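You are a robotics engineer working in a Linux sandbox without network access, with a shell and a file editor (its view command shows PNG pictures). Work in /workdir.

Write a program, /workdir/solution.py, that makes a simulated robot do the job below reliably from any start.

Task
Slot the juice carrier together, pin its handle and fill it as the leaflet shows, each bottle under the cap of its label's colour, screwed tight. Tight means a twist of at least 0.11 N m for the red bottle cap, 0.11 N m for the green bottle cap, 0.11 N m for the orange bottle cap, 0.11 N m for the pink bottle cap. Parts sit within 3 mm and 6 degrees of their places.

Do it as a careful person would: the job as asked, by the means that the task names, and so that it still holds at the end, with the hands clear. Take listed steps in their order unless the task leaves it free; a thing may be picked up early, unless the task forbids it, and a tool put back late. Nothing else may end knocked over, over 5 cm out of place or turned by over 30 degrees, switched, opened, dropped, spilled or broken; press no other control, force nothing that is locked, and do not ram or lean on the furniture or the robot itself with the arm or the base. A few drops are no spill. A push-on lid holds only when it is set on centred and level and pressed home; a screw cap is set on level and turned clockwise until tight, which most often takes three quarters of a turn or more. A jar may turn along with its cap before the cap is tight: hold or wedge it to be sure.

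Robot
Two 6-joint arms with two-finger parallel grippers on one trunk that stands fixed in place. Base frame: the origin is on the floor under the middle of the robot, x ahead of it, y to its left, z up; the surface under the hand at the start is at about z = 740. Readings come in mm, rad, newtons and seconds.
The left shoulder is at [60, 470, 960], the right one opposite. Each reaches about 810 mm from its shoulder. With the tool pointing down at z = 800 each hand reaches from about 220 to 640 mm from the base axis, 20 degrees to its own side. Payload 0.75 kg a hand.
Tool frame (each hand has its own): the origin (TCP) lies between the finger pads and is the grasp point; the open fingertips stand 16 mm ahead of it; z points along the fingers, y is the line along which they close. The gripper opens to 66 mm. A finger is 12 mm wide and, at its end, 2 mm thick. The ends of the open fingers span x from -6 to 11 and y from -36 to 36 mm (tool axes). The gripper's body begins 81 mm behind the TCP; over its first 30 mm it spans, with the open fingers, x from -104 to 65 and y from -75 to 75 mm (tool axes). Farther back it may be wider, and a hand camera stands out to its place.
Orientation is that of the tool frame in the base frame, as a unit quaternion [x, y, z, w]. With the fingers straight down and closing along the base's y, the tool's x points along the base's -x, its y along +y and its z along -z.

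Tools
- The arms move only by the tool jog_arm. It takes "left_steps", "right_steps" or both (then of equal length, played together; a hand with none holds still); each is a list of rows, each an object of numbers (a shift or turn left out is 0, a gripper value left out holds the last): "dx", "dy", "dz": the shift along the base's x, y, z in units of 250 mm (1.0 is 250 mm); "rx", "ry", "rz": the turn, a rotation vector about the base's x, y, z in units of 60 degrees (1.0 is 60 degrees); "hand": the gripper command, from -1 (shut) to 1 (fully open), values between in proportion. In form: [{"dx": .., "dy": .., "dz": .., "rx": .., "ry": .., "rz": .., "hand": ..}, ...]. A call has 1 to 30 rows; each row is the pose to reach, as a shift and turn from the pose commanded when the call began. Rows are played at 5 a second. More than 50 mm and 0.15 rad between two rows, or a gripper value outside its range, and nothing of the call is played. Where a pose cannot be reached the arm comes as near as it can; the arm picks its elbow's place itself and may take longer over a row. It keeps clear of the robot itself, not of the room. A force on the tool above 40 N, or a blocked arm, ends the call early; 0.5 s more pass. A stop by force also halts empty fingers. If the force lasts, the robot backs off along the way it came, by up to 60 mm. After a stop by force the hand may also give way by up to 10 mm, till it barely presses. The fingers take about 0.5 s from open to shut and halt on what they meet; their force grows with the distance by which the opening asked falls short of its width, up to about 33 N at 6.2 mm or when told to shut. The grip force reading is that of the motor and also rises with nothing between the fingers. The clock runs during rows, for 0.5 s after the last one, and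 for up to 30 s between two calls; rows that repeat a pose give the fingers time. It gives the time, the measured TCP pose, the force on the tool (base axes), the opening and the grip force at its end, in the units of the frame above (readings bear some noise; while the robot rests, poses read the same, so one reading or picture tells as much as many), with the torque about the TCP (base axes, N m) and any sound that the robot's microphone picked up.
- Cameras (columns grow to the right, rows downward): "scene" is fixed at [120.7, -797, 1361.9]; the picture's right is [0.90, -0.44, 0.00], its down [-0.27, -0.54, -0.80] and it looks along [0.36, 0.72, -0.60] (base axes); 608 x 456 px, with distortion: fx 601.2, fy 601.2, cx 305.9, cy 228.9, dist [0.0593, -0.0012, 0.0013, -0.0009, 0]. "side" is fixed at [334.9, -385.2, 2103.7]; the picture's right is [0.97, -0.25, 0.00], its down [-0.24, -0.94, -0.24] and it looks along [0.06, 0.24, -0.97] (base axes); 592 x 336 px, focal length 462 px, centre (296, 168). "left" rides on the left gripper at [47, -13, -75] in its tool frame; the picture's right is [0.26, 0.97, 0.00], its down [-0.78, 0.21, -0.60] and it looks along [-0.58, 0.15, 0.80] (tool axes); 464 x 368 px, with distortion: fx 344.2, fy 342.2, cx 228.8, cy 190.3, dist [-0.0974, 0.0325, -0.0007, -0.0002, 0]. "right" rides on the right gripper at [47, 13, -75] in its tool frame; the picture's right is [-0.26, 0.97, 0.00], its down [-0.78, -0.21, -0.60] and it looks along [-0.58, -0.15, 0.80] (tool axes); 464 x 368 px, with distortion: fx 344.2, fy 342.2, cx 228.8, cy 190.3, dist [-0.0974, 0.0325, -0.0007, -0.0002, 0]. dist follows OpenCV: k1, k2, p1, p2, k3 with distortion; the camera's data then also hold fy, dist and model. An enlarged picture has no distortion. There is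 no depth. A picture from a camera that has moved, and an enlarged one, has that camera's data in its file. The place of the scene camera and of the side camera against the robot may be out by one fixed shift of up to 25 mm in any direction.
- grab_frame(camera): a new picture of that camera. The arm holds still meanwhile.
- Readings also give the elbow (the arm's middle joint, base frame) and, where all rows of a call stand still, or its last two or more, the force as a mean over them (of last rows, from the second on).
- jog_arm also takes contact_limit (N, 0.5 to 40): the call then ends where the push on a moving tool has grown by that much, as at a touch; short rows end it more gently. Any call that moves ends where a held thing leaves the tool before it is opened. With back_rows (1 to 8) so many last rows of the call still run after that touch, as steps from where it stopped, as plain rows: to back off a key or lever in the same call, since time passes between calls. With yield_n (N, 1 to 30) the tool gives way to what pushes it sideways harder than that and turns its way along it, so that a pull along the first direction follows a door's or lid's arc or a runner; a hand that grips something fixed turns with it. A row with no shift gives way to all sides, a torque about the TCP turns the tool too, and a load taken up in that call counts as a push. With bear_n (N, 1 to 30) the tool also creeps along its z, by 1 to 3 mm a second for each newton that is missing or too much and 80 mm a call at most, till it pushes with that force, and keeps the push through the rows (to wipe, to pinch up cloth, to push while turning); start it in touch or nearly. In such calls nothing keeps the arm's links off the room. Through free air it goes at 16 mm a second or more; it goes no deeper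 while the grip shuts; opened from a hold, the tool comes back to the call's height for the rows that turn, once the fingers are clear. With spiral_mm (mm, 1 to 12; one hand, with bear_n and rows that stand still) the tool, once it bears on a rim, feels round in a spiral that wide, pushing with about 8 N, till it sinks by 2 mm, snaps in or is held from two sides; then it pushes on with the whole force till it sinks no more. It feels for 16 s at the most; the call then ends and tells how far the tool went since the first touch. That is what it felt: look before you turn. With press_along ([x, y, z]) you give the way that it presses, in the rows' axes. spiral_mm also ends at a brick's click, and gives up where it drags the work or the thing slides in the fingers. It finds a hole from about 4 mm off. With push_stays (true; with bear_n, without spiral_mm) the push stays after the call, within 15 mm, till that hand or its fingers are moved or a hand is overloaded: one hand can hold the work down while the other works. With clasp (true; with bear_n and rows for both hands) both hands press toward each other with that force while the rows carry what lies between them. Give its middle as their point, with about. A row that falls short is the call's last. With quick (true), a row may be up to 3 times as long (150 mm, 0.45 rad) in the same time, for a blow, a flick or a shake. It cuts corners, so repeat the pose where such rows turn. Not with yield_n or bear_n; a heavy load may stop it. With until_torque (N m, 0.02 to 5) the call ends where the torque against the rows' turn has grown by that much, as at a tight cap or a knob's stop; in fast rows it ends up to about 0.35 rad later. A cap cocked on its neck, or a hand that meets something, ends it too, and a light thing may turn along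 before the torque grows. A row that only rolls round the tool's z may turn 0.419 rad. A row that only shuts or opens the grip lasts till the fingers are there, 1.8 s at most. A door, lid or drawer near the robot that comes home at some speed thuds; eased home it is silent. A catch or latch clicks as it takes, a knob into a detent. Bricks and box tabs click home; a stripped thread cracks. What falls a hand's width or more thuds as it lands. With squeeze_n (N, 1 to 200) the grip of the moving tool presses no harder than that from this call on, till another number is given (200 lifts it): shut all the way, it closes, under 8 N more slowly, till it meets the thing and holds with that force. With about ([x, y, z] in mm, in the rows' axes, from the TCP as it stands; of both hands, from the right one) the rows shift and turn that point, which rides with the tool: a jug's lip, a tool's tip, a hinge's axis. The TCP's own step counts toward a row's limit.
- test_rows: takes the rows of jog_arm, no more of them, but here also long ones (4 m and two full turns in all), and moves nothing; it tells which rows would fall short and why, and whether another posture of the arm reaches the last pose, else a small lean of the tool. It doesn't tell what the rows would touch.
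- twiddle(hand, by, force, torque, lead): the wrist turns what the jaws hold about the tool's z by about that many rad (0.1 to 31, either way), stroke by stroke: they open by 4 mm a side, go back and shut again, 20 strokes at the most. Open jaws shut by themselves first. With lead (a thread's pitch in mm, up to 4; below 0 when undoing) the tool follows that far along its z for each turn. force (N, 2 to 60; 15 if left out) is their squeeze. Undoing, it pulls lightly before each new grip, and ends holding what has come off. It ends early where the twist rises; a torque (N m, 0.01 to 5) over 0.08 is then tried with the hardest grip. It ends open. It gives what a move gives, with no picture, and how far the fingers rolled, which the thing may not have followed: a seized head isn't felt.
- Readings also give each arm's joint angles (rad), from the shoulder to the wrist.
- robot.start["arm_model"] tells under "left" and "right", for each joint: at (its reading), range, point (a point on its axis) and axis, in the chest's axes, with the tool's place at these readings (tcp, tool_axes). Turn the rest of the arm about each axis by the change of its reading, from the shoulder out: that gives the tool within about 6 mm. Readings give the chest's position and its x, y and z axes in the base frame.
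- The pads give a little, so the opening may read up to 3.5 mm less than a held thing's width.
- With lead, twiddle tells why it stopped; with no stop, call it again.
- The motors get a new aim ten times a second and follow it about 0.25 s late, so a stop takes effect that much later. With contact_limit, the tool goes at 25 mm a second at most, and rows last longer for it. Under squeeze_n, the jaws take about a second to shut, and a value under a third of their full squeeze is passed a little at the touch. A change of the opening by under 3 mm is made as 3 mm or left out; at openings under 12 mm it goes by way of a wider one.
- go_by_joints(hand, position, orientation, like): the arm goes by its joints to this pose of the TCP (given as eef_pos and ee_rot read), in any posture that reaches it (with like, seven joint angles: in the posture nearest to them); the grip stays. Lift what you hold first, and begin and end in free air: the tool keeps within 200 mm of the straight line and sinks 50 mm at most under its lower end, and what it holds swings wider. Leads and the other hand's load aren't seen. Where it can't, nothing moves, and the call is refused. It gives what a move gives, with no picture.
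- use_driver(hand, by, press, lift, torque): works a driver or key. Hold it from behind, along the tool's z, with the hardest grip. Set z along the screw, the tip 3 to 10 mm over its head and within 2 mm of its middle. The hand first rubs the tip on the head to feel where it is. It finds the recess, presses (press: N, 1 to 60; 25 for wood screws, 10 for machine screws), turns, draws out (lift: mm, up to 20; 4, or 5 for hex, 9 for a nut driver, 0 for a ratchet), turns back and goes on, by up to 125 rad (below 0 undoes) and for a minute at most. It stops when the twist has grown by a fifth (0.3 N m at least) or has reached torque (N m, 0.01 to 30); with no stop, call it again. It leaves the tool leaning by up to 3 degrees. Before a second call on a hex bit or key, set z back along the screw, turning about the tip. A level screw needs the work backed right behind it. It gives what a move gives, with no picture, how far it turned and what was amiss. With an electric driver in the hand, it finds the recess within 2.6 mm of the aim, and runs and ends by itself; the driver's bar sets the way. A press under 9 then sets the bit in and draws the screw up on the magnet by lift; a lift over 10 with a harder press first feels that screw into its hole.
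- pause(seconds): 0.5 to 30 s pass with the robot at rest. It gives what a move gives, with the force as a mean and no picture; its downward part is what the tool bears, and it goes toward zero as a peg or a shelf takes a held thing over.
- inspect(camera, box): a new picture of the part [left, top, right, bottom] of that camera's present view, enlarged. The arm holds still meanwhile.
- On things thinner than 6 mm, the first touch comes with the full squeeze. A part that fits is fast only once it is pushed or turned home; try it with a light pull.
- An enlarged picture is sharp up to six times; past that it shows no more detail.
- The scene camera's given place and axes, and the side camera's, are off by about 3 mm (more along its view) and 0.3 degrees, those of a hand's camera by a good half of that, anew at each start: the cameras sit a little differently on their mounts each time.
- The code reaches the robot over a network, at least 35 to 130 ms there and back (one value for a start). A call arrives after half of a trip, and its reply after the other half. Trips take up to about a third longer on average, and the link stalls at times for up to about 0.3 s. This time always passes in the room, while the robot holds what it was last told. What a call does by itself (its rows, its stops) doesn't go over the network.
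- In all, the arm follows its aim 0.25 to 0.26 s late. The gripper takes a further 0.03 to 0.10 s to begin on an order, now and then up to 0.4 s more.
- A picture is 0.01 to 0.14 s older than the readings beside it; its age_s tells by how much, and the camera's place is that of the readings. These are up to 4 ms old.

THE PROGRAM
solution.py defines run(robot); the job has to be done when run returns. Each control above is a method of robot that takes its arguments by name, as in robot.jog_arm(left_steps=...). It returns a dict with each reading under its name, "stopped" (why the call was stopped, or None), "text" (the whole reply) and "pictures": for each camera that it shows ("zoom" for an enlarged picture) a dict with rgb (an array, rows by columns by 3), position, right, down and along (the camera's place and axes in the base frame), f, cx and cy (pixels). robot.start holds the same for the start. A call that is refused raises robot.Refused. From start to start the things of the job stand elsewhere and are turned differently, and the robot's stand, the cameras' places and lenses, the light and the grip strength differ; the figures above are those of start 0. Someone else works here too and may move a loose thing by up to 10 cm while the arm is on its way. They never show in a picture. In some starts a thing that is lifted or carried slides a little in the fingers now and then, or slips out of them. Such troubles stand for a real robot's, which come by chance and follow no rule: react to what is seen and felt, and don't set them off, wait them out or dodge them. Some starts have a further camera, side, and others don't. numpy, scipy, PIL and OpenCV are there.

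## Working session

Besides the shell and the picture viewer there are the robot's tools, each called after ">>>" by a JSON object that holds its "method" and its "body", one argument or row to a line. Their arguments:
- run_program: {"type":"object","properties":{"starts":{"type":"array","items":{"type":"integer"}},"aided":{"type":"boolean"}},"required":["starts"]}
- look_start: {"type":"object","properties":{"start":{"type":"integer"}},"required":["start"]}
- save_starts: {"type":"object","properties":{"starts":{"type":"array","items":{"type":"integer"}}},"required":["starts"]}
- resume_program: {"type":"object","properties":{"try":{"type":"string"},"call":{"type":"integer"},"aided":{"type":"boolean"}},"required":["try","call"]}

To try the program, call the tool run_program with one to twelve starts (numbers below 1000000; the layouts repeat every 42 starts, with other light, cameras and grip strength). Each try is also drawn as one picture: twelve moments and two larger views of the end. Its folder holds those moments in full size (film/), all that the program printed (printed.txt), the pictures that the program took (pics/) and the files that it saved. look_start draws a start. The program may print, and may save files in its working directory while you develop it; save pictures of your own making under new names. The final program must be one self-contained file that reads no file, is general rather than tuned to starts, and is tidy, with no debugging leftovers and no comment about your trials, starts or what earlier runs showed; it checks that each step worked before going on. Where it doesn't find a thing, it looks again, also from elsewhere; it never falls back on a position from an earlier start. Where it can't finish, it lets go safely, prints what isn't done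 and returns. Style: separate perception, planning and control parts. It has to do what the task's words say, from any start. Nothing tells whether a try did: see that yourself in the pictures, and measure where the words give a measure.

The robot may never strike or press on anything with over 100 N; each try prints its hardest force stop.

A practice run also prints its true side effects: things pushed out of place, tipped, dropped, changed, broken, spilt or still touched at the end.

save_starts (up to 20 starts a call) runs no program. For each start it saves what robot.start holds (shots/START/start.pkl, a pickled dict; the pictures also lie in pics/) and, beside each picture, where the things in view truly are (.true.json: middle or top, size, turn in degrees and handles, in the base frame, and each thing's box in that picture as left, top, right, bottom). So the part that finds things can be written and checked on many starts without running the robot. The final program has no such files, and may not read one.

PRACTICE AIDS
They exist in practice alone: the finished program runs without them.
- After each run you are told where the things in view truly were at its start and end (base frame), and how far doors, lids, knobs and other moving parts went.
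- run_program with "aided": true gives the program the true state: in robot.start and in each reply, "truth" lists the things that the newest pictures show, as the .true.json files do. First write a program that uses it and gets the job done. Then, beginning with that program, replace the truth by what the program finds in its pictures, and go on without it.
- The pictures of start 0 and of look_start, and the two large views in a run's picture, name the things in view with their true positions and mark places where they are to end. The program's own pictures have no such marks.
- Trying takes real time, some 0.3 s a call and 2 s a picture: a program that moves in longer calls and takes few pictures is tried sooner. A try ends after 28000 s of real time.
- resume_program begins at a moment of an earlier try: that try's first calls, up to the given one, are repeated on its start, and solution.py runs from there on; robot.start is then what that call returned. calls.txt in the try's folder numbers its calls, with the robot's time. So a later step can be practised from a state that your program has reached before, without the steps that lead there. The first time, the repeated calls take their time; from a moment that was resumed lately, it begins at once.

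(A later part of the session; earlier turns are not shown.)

```bash
cd /workdir; cat src/c_vision.py src/d_find.py
```

```text
from b_models import *
# ======================================================================== perception: pictures


def spread(mm, degrees):
    """Expected error of a pose, per axis of a twist."""
    return np.r_[np.broadcast_to(mm, 3), np.broadcast_to(degrees, 3) * DEG]


def hidden(points, eye, hulls):
    """Which points have a solid between them and the eye."""
    out = np.zeros(len(points), bool)
    sights = eye - points
    lengths = np.linalg.norm(sights, axis=1)
    for hull in hulls:
        offset = hull.centre - points
        along = np.clip((offset * sights).sum(1) / lengths, 0, lengths)
        near = np.flatnonzero(~out & ((offset ** 2).sum(1) - along ** 2 < hull.radius ** 2))
        if len(near):
            depth = -(points[near] @ hull.planes[:, :3].T + hull.planes[:, 3] + .2)
            rate = sights[near] @ hull.planes[:, :3].T
            t = depth / np.where(np.abs(rate) < 1e-9, 1e-9, rate)
            entering = rate <= -1e-9
            out[near] = np.where(entering, t, 0).max(1).clip(0) < np.where(entering, 1, t).min(1).clip(None, 1)
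    return out


# Colours after white balance: range of hue (degrees), of saturation, and of value against the table's.
COLOURS = {'red': ((-7, 9), (.2, 1), (.1, 9)), 'pink': ((-40, -8), (.2, 1), (.3, 9)),
           'orange': ((20, 34), (.56, 1), (.4, 9)), 'green': ((50, 135), (.2, 1), (.2, 9)),
           'brown': ((13, 26), (.2, .6), (.15, 1.1)), 'wood': ((27, 42), (.18, .54), (.2, 9)),
           'plain': ((-999, 999), (-1, .16), (.55, 9)), 'vivid': ((-999, 999), (.3, 1), (.25, 9))}


class View:
    """One picture, the pose of its camera, and the solids of the robot in front of it."""

    def __init__(self, picture, camera, joints=None):
        self.camera, self.joints, self.white, self.posture = camera, joints, None, {}
        self.rgb = np.ascontiguousarray(picture['rgb'][..., :3])
        self.size = np.array(self.rgb.shape[1::-1])
        self.f = np.array([picture['f'], picture.get('fy') or picture['f']])
        self.c = np.array([picture['cx'], picture['cy']]) - .5
        self.dist = np.zeros(5) if picture.get('dist') is None else np.array(picture['dist'], float)
        U, _, V = np.linalg.svd(np.c_[picture['right'], picture['down'], picture['along']])
        self.given = self.T = pose(U @ V, picture['position'])
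        self.blockers = []
        self.doubt = spread(.3, .1)
        self.image = cv2.GaussianBlur(np.log(self.rgb.astype(np.float32) + 20), (0, 0), .6)
        self._directions, self._hsv, self._colours = None, None, {}

    def project(self, points):
        """Pixels of points given in the camera's frame."""
        u = points[..., :2] / np.maximum(points[..., 2:], 1e-3)
        k1, k2, p1, p2, k3 = self.dist
        x, y = u[..., :1].clip(-2, 2), u[..., 1:].clip(-2, 2)
        r = np.minimum(x * x + y * y, 1.5)
        skew = np.concatenate([2 * p1 * x * y + p2 * (r + 2 * x * x), p1 * (r + 2 * y * y) + 2 * p2 * x * y], -1)
        return (u * (1 + r * (k1 + r * (k2 + r * k3))) + skew) * self.f + self.c

    def pixels(self, points):
        return self.project(apply(inv(self.T), points))

    def inside(self, pixels, border=3):
        return ((pixels > border) & (pixels < self.size - 1 - border)).all(-1)

    def scale(self, point):
        """Pixels per mm at a point."""
        return self.f[0] / max(apply(inv(self.T), point)[2], 20)

    def sees(self, points, others=()):
        local = apply(inv(self.T), points)
        ok = self.inside(self.project(local)) & (local[:, 2] > 5)
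        ok[ok] = ~hidden(points[ok], self.T[:3, 3], list(others) + self.blockers)
        return ok

    def marks(self, shape, T, others=()):
        """The marks of a shape, in its own frame, that the picture should show."""
        eye = apply(inv(T), self.T[:3, 3])
        marks = shape.marks(eye)
        sight = unit(eye - marks[:, :3])
        marks = marks[np.maximum((sight * marks[:, 6:9]).sum(1), (sight * marks[:, 9:12]).sum(1)) > 0]
        marks = marks[~hidden(marks[:, :3], eye, shape.hulls)]
        return marks[self.sees(apply(T, marks[:, :3]), others)]

    def normals(self, marks, T):
        """Pixels of marks and the picture's directions across them; T leads into the camera's frame."""
        points = apply(T, marks[:, :3])
        pixels = self.project(points)
        along = unit(self.project(points + .1 * marks[:, 3:6] @ T[:3, :3].T) - pixels)
        return pixels, along[:, ::-1] * [-1, 1]

    def edges_near(self, pixels, normals, radius):
        """Offsets and trust of the four strongest edges across each mark."""
        t = np.arange(-radius - 1, radius + 1.01, .5)
        profile = 0
        for aside in (-1.5, 0, 1.5):
            grid = (pixels + aside * normals[:, ::-1] * [-1, 1])[:, None] + t[:, None] * normals[:, None]
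            profile = profile + cv2.remap(self.image, grid.astype(np.float32), None, cv2.INTER_LINEAR,
                                          borderMode=cv2.BORDER_REPLICATE) / 3
        change = profile[:, 2:] - profile[:, :-2]
        grey = change.mean(2)
        g = np.sqrt(grey ** 2 + 4 * ((change - grey[..., None]) ** 2).mean(2))
        before, here, after = g[:, :-2], g[:, 1:-1], g[:, 2:]
        peak = (here > before) & (here >= after)
        offset = np.where(peak, t[2:-2] + .25 * (before - after) / np.minimum(before - 2 * here + after, -1e-9), 0)
        best = np.argsort(-here * peak, 1)[:, :4]
        strength = np.take_along_axis(here * peak, best, 1)
        trust = strength ** 2 / (strength ** 2 + .04 ** 2) * np.sqrt(strength / (strength[:, :1] + 1e-6))
        return np.take_along_axis(offset, best, 1), trust

    def blocked(self):
        """Mask of the pixels that the robot covers."""
        mask = np.zeros(self.rgb.shape[:2], np.uint8)
        for hull in self.blockers:
            points = apply(inv(self.T), hull.points)
            points = points[(points[:, 2] > 5) & (np.abs(points[:, :2]).max(1) < 4 * points[:, 2])]
            if len(points) > 2:
                outline = cv2.convexHull(self.project(points).clip(-9999, 9999).astype(np.int32))
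                cv2.fillConvexPoly(mask, outline, 1)
        return cv2.dilate(mask, np.ones((11, 11))) > 0

    def balance(self):
        """The colour of the grey table in this picture."""
        if self.white is None:
            high, low = self.rgb.max(2), self.rgb.min(2)
            grey = (high - low < .25 * high) & (high > .6 * np.percentile(high, 80))
            self.white = np.median(self.rgb[grey], 0) if grey.any() else np.full(3, 128)
        return self.white

    def colour(self, name):
        """How well each pixel has a colour, from 0 to 1."""
        if self._hsv is None:
            rgb = cv2.GaussianBlur(self.rgb.astype(np.float32), (0, 0), .8) / self.balance()
            hue, saturation, value = cv2.split(cv2.cvtColor(np.float32(rgb), cv2.COLOR_RGB2HSV))
            self._hsv = wrap(hue - 90, 360) + 90, saturation * value / (value + .1), value
        if name not in self._colours:
            self._colours[name] = np.min([(np.minimum(channel - low, high - channel) / soft + .5).clip(0, 1)
                                          for channel, (low, high), soft
                                          in zip(self._hsv, COLOURS[name], (4, .08, .15))], 0)
        return self._colours[name]

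    def directions(self, blur):
        """For eight directions, how near each pixel is to an edge that faces that way."""
        if self._directions is None:
            gx, gy = (cv2.Sobel(self.image, cv2.CV_32F, dx, 1 - dx, scale=1 / 8) for dx in (1, 0))

            def product(a, b):
                return 4 * (a * b).mean(2) - 3 * a.mean(2) * b.mean(2)

            xx, yy, xy = product(gx, gx), product(gy, gy), product(gx, gy)
            cosine, sine = np.array([xx - yy, 2 * xy]) / (xx + yy + .03 ** 2)
            self._directions = [np.float32(np.maximum(cosine * np.cos(a) + sine * np.sin(a), 0) ** 2)
                                for a in np.arange(8) * np.pi / 4]
        blocked, kernel = self.blocked(), np.ones((2 * int(blur / 2) + 1,) * 2)
        maps = np.array([cv2.GaussianBlur(cv2.dilate(m, kernel), (0, 0), blur) for m in self._directions])
        maps -= maps[:, ~blocked].mean() if not blocked.all() else 0
        maps[:, blocked] = 0
        return maps


def sample(image, pixels, layer=None):
    """Values of a map at pixels, nought outside it."""
    height, width = image.shape[-2:]
    x, y = np.moveaxis(np.rint(pixels.clip(-1, 9999)).astype(int), -1, 0)
    inside = (x >= 0) & (y >= 0) & (x < width) & (y < height)
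    index = (y.clip(0, height - 1), x.clip(0, width - 1))
    return inside * image[index if layer is None else (layer,) + index]


def seek(views, shape, T, axes, others=()):
    """The pose whose edges the pictures bear out best; axes holds the values to try per twist axis."""
    offsets = np.array(list(itertools.product(*[np.atleast_1d(a) for a in axes])), float)
    turns = Rotation.from_rotvec(offsets[:, 3:]).as_matrix()
    step = max([np.diff(a).min() for a in axes[:3] if np.size(a) > 1] + [1.0])
    score = np.zeros(len(offsets))
    for view in views:
        marks = view.marks(shape, T, others)
        if len(marks) < 8:
            continue
        marks = marks[::len(marks) // 150 + 1]
        into = inv(view.T) @ T
        normals = view.normals(marks, into)[1]
        layers = np.rint(np.arctan2(normals[:, 1], normals[:, 0]) / (np.pi / 8)).astype(int) % 8
        maps = view.directions(np.clip(.5 * step * view.scale(T[:3, 3]), 1, 8))
        points = marks[:, :3] @ turns.transpose(0, 2, 1) + offsets[:, None, :3]
        score += sample(maps, view.project(apply(into, points)), layers) @ marks[:, 12]
    return T @ twist(offsets[score.argmax()])


def steps(reach, step):
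    count = int(np.ceil(reach / step))
    return np.arange(-count, count + 1) * step


class Fit:
    """One shape to be fitted: its pose, how far that may be out, and how well it then matches."""

    def __init__(self, shape, T, doubt, seen_by=None):
        self.shape, self.T, self.doubt, self.seen_by = shape, T, doubt, seen_by
        self.match, self.count, self.covariance = 0.0, 0, np.diag(doubt ** 2)


def align(views, fits, others=(), reach=3.0):
    """Moves shapes and cameras, each within its doubt, till the edges match; reach is in mm."""
    doubts = np.concatenate([item.doubt for item in fits + views])
    starts = [item.T for item in fits + views]
    x = np.zeros(len(doubts))
    for share in (1, .6, .35, .2, .1):
        solids = [[h.moved(fit.T) for h in fit.shape.hulls] for fit in fits]
        pairs = []
        for (i, fit), (j, view) in itertools.product(enumerate(fits), enumerate(views, len(fits))):
            if fit.seen_by is None or view in fit.seen_by:
                rest = [h for k, hulls in enumerate(solids) if k != i for h in hulls]
                marks = view.marks(fit.shape, fit.T, rest + list(others))
                if len(marks):
                    pixels, normals = view.normals(marks, inv(view.T) @ fit.T)
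                    scale = view.scale(apply(fit.T, marks[:, :3].mean(0)))
                    radius = np.ceil(np.clip(reach * share * scale, max(2, .5 * scale), 30))
                    pairs.append((i, j, marks, pixels, normals, radius, scale,
                                  *view.edges_near(pixels, normals, radius)))
        for _ in range(3):
            H, b = np.eye(len(x)), -x
            matched = np.zeros((len(fits), 2))
            for i, j, marks, pixels, normals, radius, scale, offsets, trust in pairs:
                fit, view = fits[i], views[j - len(fits)]
                T = inv(view.T) @ fit.T
                points = apply(T, marks[:, :3])
                misses = offsets - ((view.project(points) - pixels) * normals).sum(1, keepdims=True)
                belief = trust * np.exp(-.5 * (misses / (radius / 3)) ** 2)
                belief /= belief.sum(1, keepdims=True) + .1
                weight = belief.sum(1)
                miss = (belief * misses).sum(1) / (weight + 1e-9)
                matched[i] += (weight > .5) @ marks[:, 12], marks[:, 12].sum()
                weight = weight * marks[:, 12] / (1.2 ** 2 + (.5 * scale) ** 2)
                g = normals * view.f
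                g = np.c_[g, -(g * points[:, :2]).sum(1) / points[:, 2]] / points[:, 2:]
                own = g @ T[:3, :3]
                index = np.r_[6 * i:6 * i + 6, 6 * j:6 * j + 6]
                J = np.c_[own, np.cross(marks[:, :3], own), -g, -np.cross(points, g)] * doubts[index]
                H[np.ix_(index, index)] += J.T @ (J * weight[:, None])
                b[index] += J.T @ (weight * miss)
            x = x + np.linalg.solve(H, b)
            for item, start, change in zip(fits + views, starts, (x * doubts).reshape(-1, 6)):
                item.T = start @ twist(change)
    covariance = np.linalg.inv(H) * np.outer(doubts, doubts)
    for i, fit in enumerate(fits):
        fit.count = matched[i, 1]
        fit.match = matched[i, 0] / max(fit.count, 10)
        fit.covariance = covariance[6 * i:6 * i + 6, 6 * i:6 * i + 6]
    for view, start in zip(views, starts[len(fits):]):
        view.T = start


class Calibration:
    """Errors of the arms and true places of the cameras, found from sightings of the carrier."""

    ARM_DOUBT = np.r_[.02, .008, .008, .045, .03, .045, spread([5, 5, 3], [.3, .3, .01]), spread(1.3, .2)]
    FIXED_DOUBT = spread(15, .35)

    def __init__(self):
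        self.errors = {side: np.zeros(18) for side in SIDES}
        self.chains = dict(NOMINAL)
        self.places, self.sightings = [], []

    def camera_pose(self, camera, given, joints):
        """Where a camera truly is: a fixed one from its given pose, a hand's from the arm's joints."""
        if camera not in SIDES:
            return given @ twist(self.errors.setdefault(camera, np.zeros(6)))
        return self.chains[camera].tool(joints) @ self.chains[camera].mount

    def count(self, camera):
        return sum(sighting[0] == camera for sighting in self.sightings)

    def add(self, view, fit):
        """Notes a free fit of the carrier, which stands at the last of the places."""
        noise = spread(.35, .12) if view.camera in SIDES else spread(.2, .05)
        root = np.linalg.cholesky(np.linalg.inv(fit.covariance + np.diag(noise ** 2))).T
        self.sightings.append((view.camera, view.given, view.joints, len(self.places) - 1, inv(view.T) @ fit.T, root))

    def solve(self, rounds=4):
        """Robust least squares; returns how far each sighting is from agreeing, in sigmas."""
        cameras = list(self.errors)
        starts = dict(zip(cameras, np.cumsum([0] + [len(self.errors[c]) for c in cameras])))
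        prior = np.concatenate([self.ARM_DOUBT if c in SIDES else self.FIXED_DOUBT for c in cameras])
        size = len(prior) + 3 * len(self.places)
        for _ in range(rounds):
            H, b, misses = np.eye(size) * 1e-5, np.zeros(size), []
            H[:len(prior), :len(prior)] += np.diag(prior ** -2)
            b[:len(prior)] = -np.concatenate([self.errors[c] for c in cameras]) / prior ** 2
            for camera, given, joints, place, seen, root in self.sightings:
                C, P = self.camera_pose(camera, given, joints), flat(*self.places[place])
                motions = motions_of(C, P[:3, 3])
                if camera in SIDES:
                    chain = self.chains[camera]
                    motions = np.vstack([chain.jacobian(joints, P[:3, 3]).T, motions_of(chain.foot, P[:3, 3]), motions])
                J = np.zeros((size, 6))
                J[starts[camera]:][:len(motions)] = motions
                J[len(prior) + 3 * place:][:3] = -np.eye(6)[[0, 1, 5]]
                J = root @ (J.reshape(-1, 3) @ P[:3, :3]).reshape(size, 6).T
                miss = root @ untwist(inv(P) @ C @ seen)
                misses.append(np.linalg.norm(miss) / 6 ** .5)
                weight = 1 / (1 + (misses[-1] / 3) ** 2)
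                H += weight * J.T @ J
                b -= weight * J.T @ miss
            change = np.linalg.solve(H, b)
            for c in cameras:
                self.errors[c] = self.errors[c] + change[starts[c]:][:len(self.errors[c])]
            self.chains.update({side: Chain(side, self.errors[side]) for side in SIDES})
            self.places = list(self.places + change[len(prior):].reshape(-1, 3))
        return np.array(misses)


def motions_of(frame, point):
    """How a point and its axes move under each of the six twists of a frame that carries it."""
    axes = frame[:3, :3].T
    return np.block([[axes, 0 * axes], [np.cross(axes, point - frame[:3, 3]), axes]])
from c_vision import *
# ======================================================================== perception: finding things

WORK_AREA = ((170, 820), (-600, 420))


def grid(xs, ys, step, yaws=(0,)):
    """Places (x, y, yaw) all over a rectangle."""
    axes = [np.arange(low, high + .01, step) for low, high in (xs, ys)]
    return np.stack(np.meshgrid(*axes, yaws, indexing='ij'), -1).reshape(-1, 3)


def around(T, reach):
    return [(centre - reach, centre + reach) for centre in T[:2, 3]]


def mirrored(*points):
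    return [(x * s, y * t, z) for x, y, z in points for s in (1, -1) for t in (1, -1)]


def both_sides(*points):
    return [(x, y * s, z) for x, y, z in points for s in (1, -1)]


def template(kind, colour=None):
    """Patches of (colour, weight, points) that tell a thing; round things face the camera with their x."""
    return {
        'floor': [('brown', 1, [(26, 0, DECK)] + mirrored((88, 54, DECK), (26, 54, DECK), (66, 25, DECK))),
                  ('brown', -1, mirrored((118, 30, DECK), (70, 86, DECK), (20, 86, DECK)))],
        'rack': [('red', .6, [(0, 34, 45)] + [(x, y, 52) for x in (-50, 0, 50) for y in (17, 51)]),
                 ('wood', .2, [(x, y, 60) for x in (-26, 26) for y in (-85, -51, -17)]),
                 ('wood', .2, [(x, 85, z) for x, z in ((-50, 80), (50, 80), (0, 90), (0, 135))]),
                 ('red', -.5, [(x, y, 50) for x in (-85, 85) for y in (17, 51)])],
        'bottle': [(colour, 1, [(16, 0, 72), (19, 0, 63), (19, 0, 10)] + both_sides((10, 11, 72), (13, 13, 62))),
                   (colour, -.5, both_sides((0, 28, 30), (0, 28, 65)) + [(32, 0, 0)]),
                   ('vivid', -.7, [(0, 0, BOTTLE_TOP), (13, 0, 89)])],
        'cap': [(colour, 1, [(0, 0, CAP_TOP)] + mirrored((8, 8, CAP_TOP)) + [(15, 0, 6)]),
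                (colour, -1.3, both_sides((0, 23, 8), (18, 18, 0), (-17, 17, CAP_TOP)) + [(-24, 0, CAP_TOP)])],
        'pin': [('red', 1, [(0, 0, 8)] + mirrored((3, 3, 10))),
                ('red', -1.3, both_sides((0, 16, 8), (13, 13, 0), (-13, 13, 16)) + [(-18, 0, 16)])],
        'shaft': [('wood', 1, [(x, 0, 8) for x in (24, 16, 20, 28, 32, 35)]),
                  ('wood', -1, both_sides((20, 8, 8), (30, 8, 8)))],
        'stranger': [('vivid', 1, [(0, 0, z) for z in (50, 10, 30, 70, 85)]),
                     ('vivid', -.3, both_sides((0, 32, 30), (0, 34, 70)))],
    }[kind]


def patch_points(places, points, eye=None):
    """Points of a patch at each of many places; given an eye, the patch faces it."""
    x, y, yaw = places.T[:, :, None]
    if eye is not None:
        yaw = np.arctan2(eye[1] - y, eye[0] - x)
    u, v, z = np.array(points, float).T
    return np.stack(np.broadcast_arrays(x + u * np.cos(yaw) - v * np.sin(yaw),
                                        y + u * np.sin(yaw) + v * np.cos(yaw), TABLE + z), -1)


def votes(views, places, patches, others=(), facing=False, sceptic=.7):
    """How well the colours at each place bear a template out, over the views that show the place."""
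    def colours(view, rows, colour, points):
        points = patch_points(places[rows], points, view.T[:3, 3] if facing else None)
        return sample(view.colour(colour), view.pixels(points)).mean(1)

    everywhere, (colour, _, points) = np.arange(len(places)), patches[0]
    hints = sum(colours(view, everywhere, colour, points[:1]) for view in views)
    rows = np.flatnonzero(hints > min(1.2, .2 * len(views)))
    total, count = np.zeros(len(places)), np.full(len(places), sceptic)
    for view in views:
        first = patch_points(places[rows], points[:1], view.T[:3, 3] if facing else None)[:, 0]
        seen = rows[view.sees(first, others)]
        total[seen] += sum(weight * colours(view, seen, name, patch) for name, weight, patch in patches)
        count[seen] += 1
    return total / count


def peaks(places, scores, least, apart, most):
    """The best places that lie apart from each other, with their scores."""
    found, scores = [], scores.copy()
    while len(found) < most and len(scores) and scores.max() > least:
        best = scores.argmax()
        found.append((places[best], scores[best]))
        scores[np.linalg.norm(places[:, :2] - places[best, :2], axis=1) < apart] = -1
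    return found


def solids(things, but=()):
    return [hull for thing in things if thing not in but for hull in thing.hulls()]


def refine(views, thing, others, reach=4.0):
    """Fits a thing that stands on the table to the edges near it; returns how well it matches."""
    turns = 0 if thing.kind in ROUND else reach * 1.5
    fit = Fit(thing.shape, thing.T, spread([reach, reach, .5], [0, 0, turns]))
    align(views, [fit], others, reach)
    thing.T = fit.T
    return fit.match


def best_fitting(views, candidates, others, least):
    """Refines each candidate and gives the one that matches best, or None."""
    matches = [refine(views, thing, others) for thing in candidates]
    return candidates[np.argmax(matches)] if matches and max(matches) > least else None


def nearest_views(views, point, others, count=8):
    """The views that show a point, the sharpest first."""
    return sorted((v for v in views if v.sees(point[None], others)[0]), key=lambda v: -v.scale(point))[:count]


def find_floor(views, area=WORK_AREA, yaws=np.arange(12) * 15 * DEG):
    """Rough pose of the floor by its colour, up to half a turn, or None."""
    places = grid(*area, 10, yaws)
    found = peaks(places, votes(views, places, template('floor'), sceptic=.2), .25, 100, 1)
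    return flat(*found[0][0]) if found else None


def label_side(views, T, others):
    """Positive where the floor's bright label is on its -y face, negative where it is on the other."""
    total, count = 0.0, 1.0
    middle = [(x, -68.3, z) for x in np.arange(-24, 37, 4) for z in (5.5, 8, 10.5)]
    ends = [(x * s, -68.3, z) for x in (52, 62, 72, 82) for s in (-1, 1) for z in (5.5, 8, 10.5)]
    for way, face in ((1, T), (-1, T @ spin(Z * np.pi))):
        for view in views:
            centre = apply(face, middle).mean(0)
            height = -face[:3, 1] @ unit(view.T[:3, 3] - centre) * view.scale(centre) * DECK
            patches = [p[view.sees(p, others)] for p in (apply(face, middle), apply(face, ends))]
            if height > 4 and min(map(len, patches)) > 10:
                label, wood = (np.median(sample(view.image[..., 1], view.pixels(p))) for p in patches)
                weight = min(height / 10, 1)
                total, count = total + weight * way * np.clip((label - wood) / .2 - 1, -1, 1), count + weight
    return total / count


def find_rack(views, others):
    """The rack and its boards in their order, or None."""
    loaded = SHAPES['rack']
    for kind, place in RACK_PLACES:
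        loaded = loaded.plus(SHAPES[kind], place)
    places = grid(*WORK_AREA, 12, np.arange(24) * 15 * DEG)
    candidates = []
    for place, _ in peaks(places, votes(views, places, template('rack'), others), .25, 40, 3):
        views = nearest_views(views, np.r_[place[:2], TABLE + 60], others)
        T = seek(views, loaded, flat(*place), [steps(20, 4), steps(20, 4), 0, 0, 0, steps(.2, .04)], others)
        candidates.append(Thing('rack', T, shape=loaded))
    rack = best_fitting(views, candidates, others, .7)
    return rack and [Thing('rack', rack.T)] + [Thing(kind, rack.T @ place) for kind, place in RACK_PLACES]


def find_leaflet(views, others):
    shape, candidates = SHAPES['leaflet'], []
    for y in (-200, -60, 80, 220):
        T = seek(views, shape, flat(690, y), [steps(150, 10), steps(80, 10), 0, 0, 0, steps(.15, .05)], others)
        T = seek(views, shape, T, [steps(12, 3), steps(12, 3), 0, 0, 0, steps(.04, .02)], others)
        candidates.append(Thing('leaflet', T))
    return best_fitting(views, candidates, others, .6)


def find_table(views, things):
    """The x of the table's front edge and the y of its left edge; where unseen, as far as things stand."""
    corners = np.vstack([apply(thing.T, thing.shape.corners) for thing in things if thing.kind != 'leaflet'])
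    (front, _, _), (_, left, _), (x, y, _) = corners.min(0), corners.max(0), np.median(corners, 0)
    edges, others = [], solids(things)
    for axis, places in enumerate([grid((front - 200, front), (y, y), 4),
                                   grid((x, x), (left, left + 200), 4, [-np.pi / 2])]):
        bands = [patch_points(places, [(u, v, 0) for v in np.arange(-200, 201, 40)]) for u in (10, -10)]
        total, count = 0, 1.0
        for view in views:
            seen = np.all([view.sees(band.reshape(-1, 3), others).reshape(band.shape[:2]) for band in bands], 0)
            inner, outer = (sample(view.colour('plain'), view.pixels(band)) for band in bands)
            total, count = total + (seen * (inner - outer)).sum(1), count + seen.sum(1)
        score = np.convolve(total / count, np.ones(5) / 5, 'same')
        edges.append(places[score.argmax(), axis] if score.max() > .25 else (front, left)[axis])
    return edges


def find_pin(views, place, others):
    """The pin whose head lies at a place, turned the way that its shaft shows."""
    places = np.c_[np.tile(place[:2], (72, 1)), np.arange(72) * 5 * DEG]
    shaft = votes(views, places, template('shaft'), others)
    candidates = []
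    for yaw in places[shaft.argmax(), 2] + np.arange(4) * np.pi / 2:
        T = flat(*place[:2], yaw, TABLE + 8)
        T = seek(views, SHAPES['pin'], T, [steps(4.5, 1.5), steps(4.5, 1.5), 0, 0, 0, steps(.3, .05)], others)
        candidates.append(Thing('pin', T))
    return best_fitting(views, candidates, others, 0)


def find_loose(views, kind, colour, others, area=WORK_AREA):
    """The likeliest bottle, cap or pin that stands on the table within an area, and how sure it is."""
    places = grid(*area, 4)
    best = None, 0.0
    for place, score in peaks(places, votes(views, places, template(kind, colour), others, True), .25, 25, 3):
        near = nearest_views(views, np.r_[place[:2], TABLE + (70 if kind == 'bottle' else 12)], others, 6)
        thing = find_pin(near, place, others) if kind == 'pin' else Thing(kind, flat(*place), colour)
        sure = score * refine(near, thing, others) if thing and near else 0
        if sure > best[1]:
            best = thing, sure
    return best


def find_strangers(views, things):
    """Other upright things, which only have to be kept clear of."""
    places, others = grid(*WORK_AREA, 6), solids(things)
    points = np.c_[places[:, :2], np.full(len(places), TABLE + 12)]
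    places = places[np.min([hull.distance(points) for hull in others], 0) > 30]
    scores = votes(views, places, template('stranger'), others, facing=True, sceptic=1.2)
    return [Thing('stranger', flat(*place)) for place, _ in peaks(places, scores, .62, 55, 8)]
```

```bash
cd /workdir; cat src/e_plan.py
```

```text
from d_find import *
# ======================================================================== planning

PAD = 2.0               # tool x of the middle of the finger pads
TIP = 16.0              # tool z of the fingertips
APPROACH = 45.0         # length of the last straight stretch to a grasp
BLOCKED = 4.0           # cost of having to move a loose thing out of the way
THICKNESS = {'cross': 6, 'side': 6, 'handle': 6, 'pin': 16, 'bottle': 26, 'cap': 30, 'floor': 2 * FORK_Y}


class Scene:
    """What stands on the table, as last seen."""

    def __init__(self, things, front, left):
        self.things, self.front, self.left = things, front, left
        self.carrier = things[0]
        self.cargo = []

    def fixed(self, but=()):
        return solids([thing for thing in self.things if not thing.loose], but)

    def loose(self, but=()):
        return [thing for thing in self.things if thing.loose and thing not in but]

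    def solids(self, but=()):
        return solids(self.things, but)

    def move_carrier(self, T):
        for thing in self.cargo:
            thing.T = T @ inv(self.carrier.T) @ thing.T
        self.carrier.T = T

    def build_in(self, thing, place):
        self.things.remove(thing)
        self.carrier.shape = self.carrier.shape.plus(thing.shape, place)

    def on_table(self, points, margin):
        return (points[..., 0] > self.front + margin) & (points[..., 1] < self.left - margin)


def clearance(parts, poses, obstacles, enough=20.0):
    """Least distance from obstacles of solids that ride at each of the poses, up to enough."""
    shape, poses = poses.shape[:-2], poses.reshape(-1, 4, 4)
    R, p = poses[:, :3, :3], poses[:, :3, 3]
    least = np.full(len(poses), float(enough))
    for part in parts:
        centres = R @ part.centre + p
        for obstacle in obstacles:
            near = np.flatnonzero((obstacle.distance(centres) < part.radius + enough) & (least > -3))
            if not len(near):
                continue
            normals = obstacle.planes[:, :3] @ R[near]
            offsets = (p[near] @ obstacle.planes[:, :3].T + obstacle.planes[:, 3])[..., None]
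            close = (normals @ part.corners.T + offsets).min(2).max(1) < least[near]
            near, normals, offsets = near[close], normals[close], offsets[close]
            edges = (normals @ part.points.T + offsets).max(1).min(1) - part.growth
            corners = part.distance((obstacle.corners - p[near, None]) @ R[near]).min(1) - obstacle.growth
            least[near] = np.minimum(least[near], np.minimum(edges, corners))
    return least.reshape(shape)


def height_of(parts, poses):
    """How far the lowest corner of the solids is above the table."""
    return np.min([(poses[..., 2, :3] @ part.corners.T).min(-1) - part.growth for part in parts], 0) \
        + poses[..., 2, 3] - TABLE


def risk(chain, poses, width, fixed, loose):
    """Cost of having the gripper at each pose: strain, narrow gaps, and loose things in the way."""
    parts = gripper(width)
    cost = np.where(height_of(parts, poses) > 1, chain.strain(poses), np.inf)
    ok = np.isfinite(cost)
    room, elbow_room = clearance(parts, poses[ok], fixed, 12), clearance(parts, poses[ok], loose, 15)
    cost[ok] += np.where(room > -1, 2 * np.exp(-room / 2.5), np.inf) + BLOCKED * np.exp(-(elbow_room - 3).clip(0) / 3)
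    return cost


def in_the_way(parts, poses, things, margin):
    return [thing for thing in things if clearance(parts, poses, thing.hulls(), margin).min() < margin]


def grip_at(point, tilt, flip, beyond, azimuth=0.0):
    """Tool pose, in a thing's frame, with the pads on a point and the fingertips somewhat beyond it."""
    return shift(point) @ pointing(azimuth, tilt * DEG, flip * np.pi) @ shift(-PAD, 0, beyond - TIP)


def grips(kind):
    """The ways to hold a kind of thing, and their costs.  The fingers close along the thing's y."""
    points, tilts, beyond = {
        'cross': ([(s, 0, WALL - 9) for s in (-26, 26)], (0, 10, 20, 30, 40), 9),
        'side': ([(s, 0, WALL - 7) for s in (-32, -25, -18)], (0, 15, 25, 30, 35, 40), 7),
        'handle': ([(s, 0, HANDLE_TOP - 9) for s in (-22, 0)], (0, 15, 30, 45), 12),
        'pin': ([(0, 0, 2)], (-30, -15, 0, 15, 30, 45), 5),
        'bottle': ([(0, 0, BOTTLE_TOP - 7)], (0, 12, 20, 28, 36, 45), 6),
        'cap': ([(0, 0, 9)], (0, 12, 20, 28, 36, 45), 5)}[kind]
    options = list(itertools.product(points, tilts, (0, 1)))
    return (np.array([grip_at(point, tilt, flip, beyond) for point, tilt, flip in options]),
            np.array([(tilt / 42) ** 2 + (point[0] / 70) ** 2 + .15 * flip for point, tilt, flip in options]))


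def likenesses(kind):
    """The turns about its upright axis that leave a thing the same."""
    count = 16 if kind in ROUND else 1 if kind == 'pin' else 2
    return np.array([spin(Z * 2 * np.pi * k / count) for k in range(count)])


class Berth:
    """Where a thing is to go and the way there.

    Stations are (distance, pose of the thing against its goal), from the goal outward.
    The thing may be let go at the first few of them.  Nearer than the mouth, it may touch.
    """

    def __init__(self, goals, stations, stops=1, mouth=0.0, costs=0.0):
        self.goals, self.costs = np.reshape(goals, (-1, 4, 4)), np.ravel(costs)
        self.distances, self.offsets = np.array([d for d, _ in stations]), np.array([T for _, T in stations])
        self.stops, self.mouth = stops, mouth
        self.grips = None           # the only grips that will do, where it matters
        self.finish = None          # a last turn of the thing once it is home

    @staticmethod
    def from_above(goals, heights, **options):
        return Berth(goals, [(height, shift(0, 0, height)) for height in heights], **options)

    def offset(self, distance):
        k = np.clip(np.searchsorted(self.distances, distance) - 1, 0, len(self.distances) - 2)
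        near, far = self.distances[k:k + 2]
        return between(self.offsets[k], self.offsets[k + 1], (distance - near) / (far - near))


def berth_for(kind, carrier, place):
    """The berth of a part at its place in the carrier."""
    goal = carrier @ place
    if kind == 'pin':
        outward = np.sign(place[0, 3]) * DEG
        berth = Berth(goal, [(d, shift(-d, 0, 0) @ spin(X * outward * 19)) for d in (0, 8, 16, 31, 40)], mouth=31)
        berth.grips, berth.finish = (np.array([grip_at((-3, 0, 3), 10, 0, 5)]), np.zeros(1)), spin(X * outward * 2)
        return berth
    mouth = 8 if kind in ('cross', 'cap') else WALL
    heights = {'side': (0, 6, 12, 17, 30, 45)}.get(kind, (0, mouth / 2, mouth)) + (mouth + 13,)
    return Berth.from_above(goal, heights, stops=4 if kind == 'side' else 1, mouth=mouth)


Transfer = collections.namedtuple('Transfer', 'cost side grip likeness opening lean goal turn short blockers')


def approaches(kind):
    """Openings of the fingers round a thing, sideways leans that keep them off its neighbour, and their costs."""
    plain = [(THICKNESS[kind] + play, 0.0, cost) for play, cost in ((16, 0), (10, .15), (6, .4))]
    return plain + [(12, lean * DEG, .7) for lean in (-6, 6) if kind == 'side']


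def leaning(angle):
    """A lean about the upper edge of a side board."""
    return shift(0, 0, WALL - 10) @ spin(X * angle) @ shift(0, 0, 10 - WALL)


def pick_path(tools):
    return np.array([tools @ shift(0, 0, -back) for back in (0, 15, 30, APPROACH)] + [shift(0, 0, 25) @ tools])


def pick_costs(scene, chain, thing, holds):
    """For each likeness of a thing and each grip: the cost of taking it, and the approach for that."""
    frames = (thing.T @ likenesses(thing.kind))[:, None]
    fixed, loose = scene.fixed([thing]), solids(scene.loose([thing]))
    costs = np.array([extra + risk(chain, pick_path(frames @ leaning(lean) @ holds), width, fixed, loose).max(0)
                      for width, lean, extra in approaches(thing.kind)])
    return costs.min(0), costs.argmin(0)


def plan_transfer(scene, chains, thing, berth):
    """The best way to take a thing to a berth in one grip, or None."""
    holds, hold_costs = berth.grips or grips(thing.kind)
    turns = likenesses(thing.kind)
    stations = (berth.goals[:, None] @ berth.offsets[:, None, None] @ turns).reshape(len(berth.offsets), -1, 4, 4)
    goal_costs = np.repeat(berth.costs + np.zeros(len(berth.goals)), len(turns))
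    release = THICKNESS[thing.kind] + 6
    fixed, loose = scene.fixed([thing]), scene.loose([thing])
    best = None
    for side, chain in chains.items():
        picks, ways = pick_costs(scene, chain, thing, holds)
        for g in np.argsort(picks.min(0) + hold_costs):
            k = picks[:, g].argmin()
            if not picks[k, g] + hold_costs[g] < (best.cost if best else np.inf):
                break
            path = stations @ holds[g]
            held = risk(chain, path, THICKNESS[thing.kind], fixed, solids(loose))
            costs = np.maximum(np.maximum.accumulate(held[::-1])[::-1][:berth.stops],
                               risk(chain, pick_path(path[:berth.stops])[:3], release, fixed, solids(loose)).max(0))
            if berth.finish is not None:
                costs = costs + chain.strain(berth.goals @ berth.finish @ holds[g])
            costs = costs + .05 * berth.distances[:berth.stops, None] + goal_costs
            stop, j = np.unravel_index(costs.argmin(), costs.shape)
            cost = picks[k, g] + hold_costs[g] + costs[stop, j]
            if cost < (best.cost if best else np.inf):
                opening, lean, _ = approaches(thing.kind)[ways[k, g]]
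                blockers = in_the_way(gripper(opening), pick_path(thing.T @ turns[k] @ holds[g]), loose, 3.5)
                blockers += [t for t in in_the_way(gripper(release), path[stop:, j], loose, 3.5) if t not in blockers]
                best = Transfer(cost, side, holds[g], turns[k], opening, lean, berth.goals[j // len(turns)],
                                turns[j % len(turns)], berth.distances[stop], blockers)
    return best


def plan_parking(scene, chains, thing, takers, keep_out=(), grip=None, count=6):
    """A berth on free parts of the table from where one of the takers can fetch a thing with ease."""
    places = grid((scene.front, 700), (-560, scene.left), 14, np.arange(8) * np.pi / 4 if thing.kind == 'pin' else [0])
    places = places[scene.on_table(places, 45)]
    poses = np.array([flat(*place, TABLE + 8 * (thing.kind == 'pin')) for place in places])
    middles = (poses @ [15 * (thing.kind == 'pin'), 0, 0, 1])[:, :3]
    room = np.full(len(places), np.inf)
    for hulls, spare in [(keep_out, 12)] + [(other.hulls(), 25) for other in scene.things if other is not thing]:
        for hull in hulls:
            top = hull.corners[:, 2].max() - TABLE
            tall = 22 * (top > 45) + 14 * (thing.kind == 'bottle')
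            for z in (10, 45):
                room = np.minimum(room, hull.distance(middles * [1, 1, 0] + (TABLE + z) * Z) - 20 - spare - tall)
    holds = grips(thing.kind)[0]
    useful = likenesses(thing.kind)[::4] @ (holds[4] if grip is None else grip)
    strain = np.min([chains[side].strain(poses[:, None] @ useful).min(1) for side in takers], 0)
    reach = np.min([chain.strain(poses[:, None] @ likenesses(thing.kind)[::4] @ holds[4]).min(1) for chain in chains.values()
                    if np.isfinite(pick_costs(scene, chain, thing, holds)[0]).any()] + [np.inf + room], 0)
    costs = strain + np.minimum(reach, 2) + np.exp(-room.clip(0) / 20) + np.linalg.norm(middles - thing.T[:3, 3], axis=1) / 600
    found = peaks(places, np.where(room > 0, 1 / costs, 0), 0, 40, count)
    goals = [flat(*place, poses[0, 2, 3]) for place, _ in found]
    return goals and Berth.from_above(goals, (0, 15, 35), costs=[1 / score for _, score in found])


# ------------------------------------------------------------------------ caps

Stroke = collections.namedtuple('Stroke', 'cost side grip start sweep')
CAP_SET = BOTTLE_TOP - 8       # height of a cap's rim above its bottle's foot when it is set on
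CAP_OPENING = 37.0


def cap_grip(tilt, flip):
    return grip_at((0, 0, 8), tilt, flip, 8)


def plan_strokes(scene, chains, bottle, cap):
    """The grip and the clockwise sweep with which a cap is best screwed down in its cell, or None."""
    step = 5 * DEG
    yaws = np.arange(72) * -step
    frames = np.array([flat(*bottle.T[:2, 3], yaw, bottle.T[2, 3] + CAP_SET - 4) for yaw in yaws])
    fixed, loose = scene.fixed([bottle, cap]), solids(scene.loose([bottle, cap]))
    best = None
    for side, tilt, flip in itertools.product(chains, (16, 22, 28, 34), (0, 1)):
        costs = risk(chains[side], frames @ cap_grip(tilt, flip), CAP_OPENING, fixed, loose)
        rolls = chains[side].solve(frames @ cap_grip(tilt, flip))[:, 5]
        for length in range(4, 15):
            windows = (np.arange(72)[:, None] + np.arange(length + 1)) % 72
            total = costs[windows].max(1) + 12 / length + (tilt / 35) ** 2 + .2 * flip
            total[~(np.ptp(rolls[windows], axis=1) < 2.5)] = np.inf
            if total.min() < (best.cost if best else np.inf):
                best = Stroke(total.min(), side, cap_grip(tilt, flip), yaws[total.argmin()], length * step)
    return best


# ------------------------------------------------------------------------ where to work

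def job_cost(chains, sites, options):
    """For each site, the least cost of a job; an option is (side, tool poses against the carrier, cost)."""
    best = np.full(len(sites), np.inf)
    for side, tools, cost in sorted(options, key=lambda option: option[2]):
        open_ = np.flatnonzero(best > cost + .05)
        best[open_] = np.minimum(best[open_], cost + chains[side].strain(sites[open_, None] @ tools).max(1))
    return best


def board_options(scene, chains, board, place):
    holds, costs = grips(board.kind)
    berth = berth_for(board.kind, np.eye(4), place)
    options = []
    for side, chain in chains.items():
        picks = np.minimum(pick_costs(scene, chain, board, holds)[0].min(0), np.inf) + costs
        options += [(side, berth.goals[0] @ turn @ berth.offsets[[0, -1]] @ holds[g], picks[g] - picks.min())
                    for g in np.argsort(picks)[:10] if np.isfinite(picks[g]) for turn in likenesses(board.kind)]
    return options


def pin_options(place):
    berth = berth_for('pin', np.eye(4), place)
    tools = berth.goals[0] @ np.array([berth.finish, berth.offsets[0], berth.offsets[-1]]) @ berth.grips[0][0]
    return [(side, tools, 0.0) for side in SIDES]


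def cell_options(chains, place, things):
    """The ends of a stroke on the cap in a cell; an arm that cannot reach the things needs them handed over."""
    options = []
    for side, chain in chains.items():
        handed = sum(not np.isfinite(chain.strain(t.T @ likenesses(t.kind) @ grips(t.kind)[0][6])).any() for t in things)
        for tilt, flip in itertools.product((22, 34), (0, 1)):
            ends = [place @ flat(0, 0, yaw * DEG, CAP_SET + up) @ cap_grip(tilt, flip)
                    for yaw, up in ((-24, 0), (24, 0), (0, 60))]
            options.append((side, np.array(ends), .8 * handed + (tilt - 22) / 25 + .2 * flip))
    return options


def footprint(margin):
    return [block((-102 - margin, 102 + margin), (-68 - margin, 68 + margin), (0, 60), 12)]


def site_room(scene, sites):
    """Distance of the carrier at each site from the things that have to stay and from the table's edges."""
    corners = footprint(0)[0].corners @ sites[..., :3, :3].swapaxes(-1, -2) + sites[..., None, :3, 3]
    edges = np.minimum(corners[..., 0].min(-1) - scene.front, scene.left - corners[..., 1].max(-1))
    stay = solids([thing for thing in scene.things if thing.kind in ('rack', 'leaflet', 'stranger')])
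    return np.minimum(edges, clearance(footprint(0), sites, stay, 30))


def crowding(scene, sites, margin):
    """For each loose thing, at which sites it would be in the way."""
    return {thing: clearance(footprint(0), sites, thing.hulls(), 80) < (margin if thing.kind == 'bottle' else 10)
            for thing in scene.loose()}


def rank_sites(scene, chains, now, later, margin):
    """Sites for the carrier, the best first, with their costs.

    The jobs of now have to be within reach; those of later had better be.  The present site is among them.
    """
    here = scene.carrier.T
    places = grid((scene.front + 75, 560), (-260, 200), 16, yaw_of(here) + np.arange(24) * 15 * DEG)
    sites = np.array([flat(*place) for place in places])
    sites = np.concatenate([[here], sites[site_room(scene, sites) > 13]])
    costs = np.zeros(len(sites))
    for options in now:
        costs += job_cost(chains, sites, options)
        sites, costs = sites[np.isfinite(costs)], costs[np.isfinite(costs)]
    costs += np.minimum(sum(job_cost(chains, sites, options) for options in later), 3.5)
    shifts = np.linalg.norm(sites[:, :3, 3] - here[:3, 3], axis=1)
    turns = np.abs(wrap(np.arctan2(sites[:, 1, 0], sites[:, 0, 0]) - yaw_of(here)))
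    costs += (shifts + turns > 0) * (1 + shifts / 250 + turns / 1.5) + .7 * sum(crowding(scene, sites, margin).values())
    return [(sites[k], costs[k]) for k in np.argsort(costs)]


Drag = collections.namedtuple('Drag', 'cost side grip sites blockers')


def carrier_grips(pinned):
    """Grips on the pinned handle, or else on a fork."""
    if pinned:
        holds, costs = grips('handle')
        return np.concatenate(HANDLE_PLACE @ likenesses('handle')[:, None] @ holds), np.tile(costs, 2)
    options = list(itertools.product((-FORK_X, FORK_X), range(4), (0, 20, 35, 48), (0, 1)))
    return (np.array([grip_at((x, 0, FORK_TOP - 11), tilt, flip, 9, k * np.pi / 2) for x, k, tilt, flip in options]),
            np.array([(tilt / 50) ** 2 + .2 * (k % 2) + .15 * flip for _, k, tilt, flip in options]))


def drag_ways(here, site):
    """Ways over the table from one site to another, each as poses at most 12 mm and 6 degrees apart."""
    start = np.r_[here[:2, 3], yaw_of(here)]
    change = np.r_[site[:2, 3] - here[:2, 3], wrap(yaw_of(site) - yaw_of(here))]
    detours = [(0, 0)] + [(r * np.cos(a), r * np.sin(a)) for r in (35, 70) for a in np.arange(8) * np.pi / 4]
    for (first, last), detour in itertools.product(((.5, .5), (0, 0), (1, 1), (.2, .8)), detours):
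        vias = [start + np.r_[change[:2] * share + detour, change[2] * turned]
                for share, turned in ((first, .5 * (first == .5)), (last, 1 - .5 * (first == .5)))]
        corners = [start] + vias + [start + change]
        legs = [np.linspace(a, b, int(np.ceil(np.abs((b - a) / [9, 9, .1]).max())) + 1)[1:]
                for a, b in zip(corners, corners[1:])]
        yield np.array([flat(*place) for place in np.vstack([[start]] + legs)])


def plan_drag(scene, chains, site, pinned, margin):
    """A drag of the carrier to a site, or as far towards it as one grip goes; None where there is no way."""
    holds, hold_costs = carrier_grips(pinned)
    width = 20 if pinned else 38
    ways = []
    for sites in drag_ways(scene.carrier.T, site):
        room = site_room(scene, sites)
        if (room > np.minimum(room[0] - 1 + np.arange(len(sites)), 9)).all():
            blockers = [thing for thing, at in crowding(scene, sites, 14).items() if at.any()]
            blockers += [thing for thing, at in crowding(scene, site[None], margin).items() if at[0] and thing not in blockers]
            ways.append((len(sites) / 25 + .7 * len(blockers), sites, blockers))
    best = None
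    fixed, loose = scene.fixed([scene.carrier]), scene.loose()
    for way_cost, sites, blockers in sorted(ways, key=lambda way: way[0])[:4]:
        rest = [thing for thing in loose if thing not in blockers]
        for side, chain in chains.items():
            tools = sites[:, None] @ holds
            costs = risk(chain, tools, width, fixed, solids(rest))
            costs[0] = risk(chain, pick_path(tools[0]), width, fixed, solids(rest)).max(0)
            costs[1:][~(np.abs(np.diff(chain.solve(tools), axis=0)).max(-1) < .5)] = np.inf
            undone = 1 - np.arange(len(sites)) / max(len(sites) - 1, 1)
            costs = np.maximum.accumulate(costs) + hold_costs + way_cost + (2 * (undone > 0) + 6 * undone)[:, None]
            costs[:min(4, len(sites) - 1)] = np.inf
            end, g = np.unravel_index(costs.argmin(), costs.shape)
            if costs[end, g] < (best.cost if best else np.inf):
                swept = np.concatenate([pick_path(tools[0, g]), tools[:end + 1, g]])
                best = Drag(costs[end, g], side, holds[g], sites[:end + 1], blockers + in_the_way(gripper(width), swept, rest, 4))
    return best


# ------------------------------------------------------------------------ routes and viewpoints

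def raised(chain, q, height):
    """Joints with the tool higher up, and nearer to the shoulder if need be."""
    T = chain.tool(q)
    inward = unit((chain.shoulder - T[:3, 3]) * [1, 1, 0])
    for back in (0, 20, 45, 80):
        higher = shift(Z * height + inward * back) @ T
        if np.isfinite(chain.strain(higher)) and np.abs(chain.solve(higher) - q).max() < 1.2:
            return chain.solve(higher)
    return q


def joint_line(chain, a, b, step):
    """Joint angles from a (left out) to b, with the tool moving by about a step or less between them."""
    sweep = np.abs(b - a) @ [450, 450, 400, 150, 200, 100]
    tools = [chain.tool(q) for q in np.linspace(a, b, int(sweep / 150) + 2)]
    longest = max(max(gap(A, B), 260 * np.linalg.norm(untwist(inv(A) @ B)[3:])) for A, B in zip(tools, tools[1:]))
    return np.linspace(a, b, int(longest * (len(tools) - 1) / step) + 2)[1:]


def plan_route(chain, start, end, parts, obstacles, rest):
    """Corners, in joint angles, of a way that keeps the solids of the hand clear; None if there is none."""
    lifts = [(0, 0), (30, 30), (70, 0), (0, 70), (70, 70), (130, 50), (50, 130), (130, 130), (200, 120), (120, 200)]
    ways = [[raised(chain, start, a), raised(chain, end, b)] for a, b in lifts]
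    ways += [[raised(chain, start, h), raised(chain, (start + end) / 2, 2 * h), raised(chain, end, h)] for h in (50, 110)]
    ways += [[raised(chain, start, h), rest, raised(chain, end, h)] for h in (0, 70, 150)]
    best, best_slack = None, -12
    for vias in ways:
        corners = [start]
        for q in vias + [end]:
            if np.abs(q - corners[-1]).max() > 1e-6:
                corners.append(q)
        line = [start] + [q for a, b in zip(corners, corners[1:]) for q in joint_line(chain, a, b, 14)]
        poses = np.array([chain.tool(q) for q in line])
        room = np.minimum(clearance(parts, poses, obstacles, 22), height_of(parts, poses))
        travel = np.r_[0, np.cumsum(np.linalg.norm(np.diff(poses[:, :3, 3], axis=0), axis=1))]
        need = np.minimum(np.minimum(room[0] + .15 * travel, room[-1] + .15 * (travel[-1] - travel)) - 1.5, 20)
        slack = (room - need).min()
        if slack >= 0:
            return corners[1:]
        if slack > best_slack and room.min() > min(room[0], room[-1], 5) - 2:
            best, best_slack = corners[1:], slack
    return best


def viewpoints(chain, target, distances, obstacles):
    """Tool poses, well within reach and clear of things, from which the hand's camera sees a point; their strain."""
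    outward = np.arctan2(*(target - chain.shoulder)[1::-1])
    poses = np.array([chain.looking_at(target, outward + azimuth * DEG, tilt * DEG, distance, roll * DEG)
                      for azimuth in range(-100, 101, 20) for tilt in (-30, -12, 6, 24, 42)
                      for distance in distances for roll in (-45, 0, 45)])
    poses = poses[(chain.strain(poses) < .9) & (height_of(gripper(66), poses) > 45)]
    poses = poses[clearance(gripper(66), poses, obstacles, 35) >= 35]
    return poses, chain.strain(poses)


def plan_view(chain, target, points, radius, obstacles, sights=()):
    """The tool pose from which most of the points are seen, across the lines of sight that there are already."""
    poses, strain = viewpoints(chain, target, max(3.2 * radius, 200) * np.array([1, 1.35, 1.8]), obstacles)
    eyes = (poses @ chain.mount)[:, :3, 3]
    near = [hull for hull in obstacles if hull.distance(target) < 450]
    worth = np.exp(-.4 * strain) * np.linalg.norm(eyes - target, axis=1) ** -.4
    for sight in sights:
        worth *= .25 + np.linalg.norm(np.cross(unit(target - eyes), sight), axis=1)
    best, best_worth = None, 0
    for k in np.argsort(-worth)[:120]:
        if worth[k] > best_worth:
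            seen = worth[k] * np.mean(~hidden(points, eyes[k], near)) ** 1.5
            if seen > best_worth:
                best, best_worth = poses[k], seen
    return best


def plan_calibration(chain, target, count):
    """Joint angles, as unlike each other as can be, from which the hand's camera sees a point from well above."""
    poses, _ = viewpoints(chain, target, (290, 360, 430), [])
    poses = poses[(height_of(gripper(66), poses) > 185) & (poses[:, 0, 3] < 560)]
    joints, chosen = chain.solve(poses), []
    apart = -np.linalg.norm(joints - joints.mean(0), axis=1)
    while len(chosen) < min(count, len(joints)):
        chosen.append(joints[apart.argmax()])
        apart = np.min([np.linalg.norm((joints - q) * [2, 2, 1.5, 1, 1, .5], axis=1) for q in chosen], 0)
    return chosen


def takers_of(scene, chains, thing, berth):
    """The arms that reach a berth."""
    holds = (berth.grips or grips(thing.kind))[0]
    tools = (berth.goals[0] @ berth.offsets[[0, -1], None] @ likenesses(thing.kind))[:, :, None] @ holds
    costs = {side: risk(chain, tools, THICKNESS[thing.kind], scene.fixed([thing]), []).max(0).min()
             for side, chain in chains.items()}
    return [side for side in chains if costs[side] < min(costs.values()) + 1]


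def plan_rest(chain, eyes):
    """Joint angles of the folded arm that least hide the table from the fixed cameras."""
    points = np.c_[grid((250, 600), (-350, 300), 50)[:, :2], np.full(8 * 14, TABLE + 20)]
    postures = [np.array([waist, -.75, 2.26, 0, 1.41, 0]) for waist in (.4, 0, .8, -.5, 1.2, -1)]
    covered = [sum(hidden(points, eye, arm_solids(chain, q, 66)).sum() for eye in eyes) + 2 * k
               for k, q in enumerate(postures)]
    return postures[np.argmin(covered)]
```

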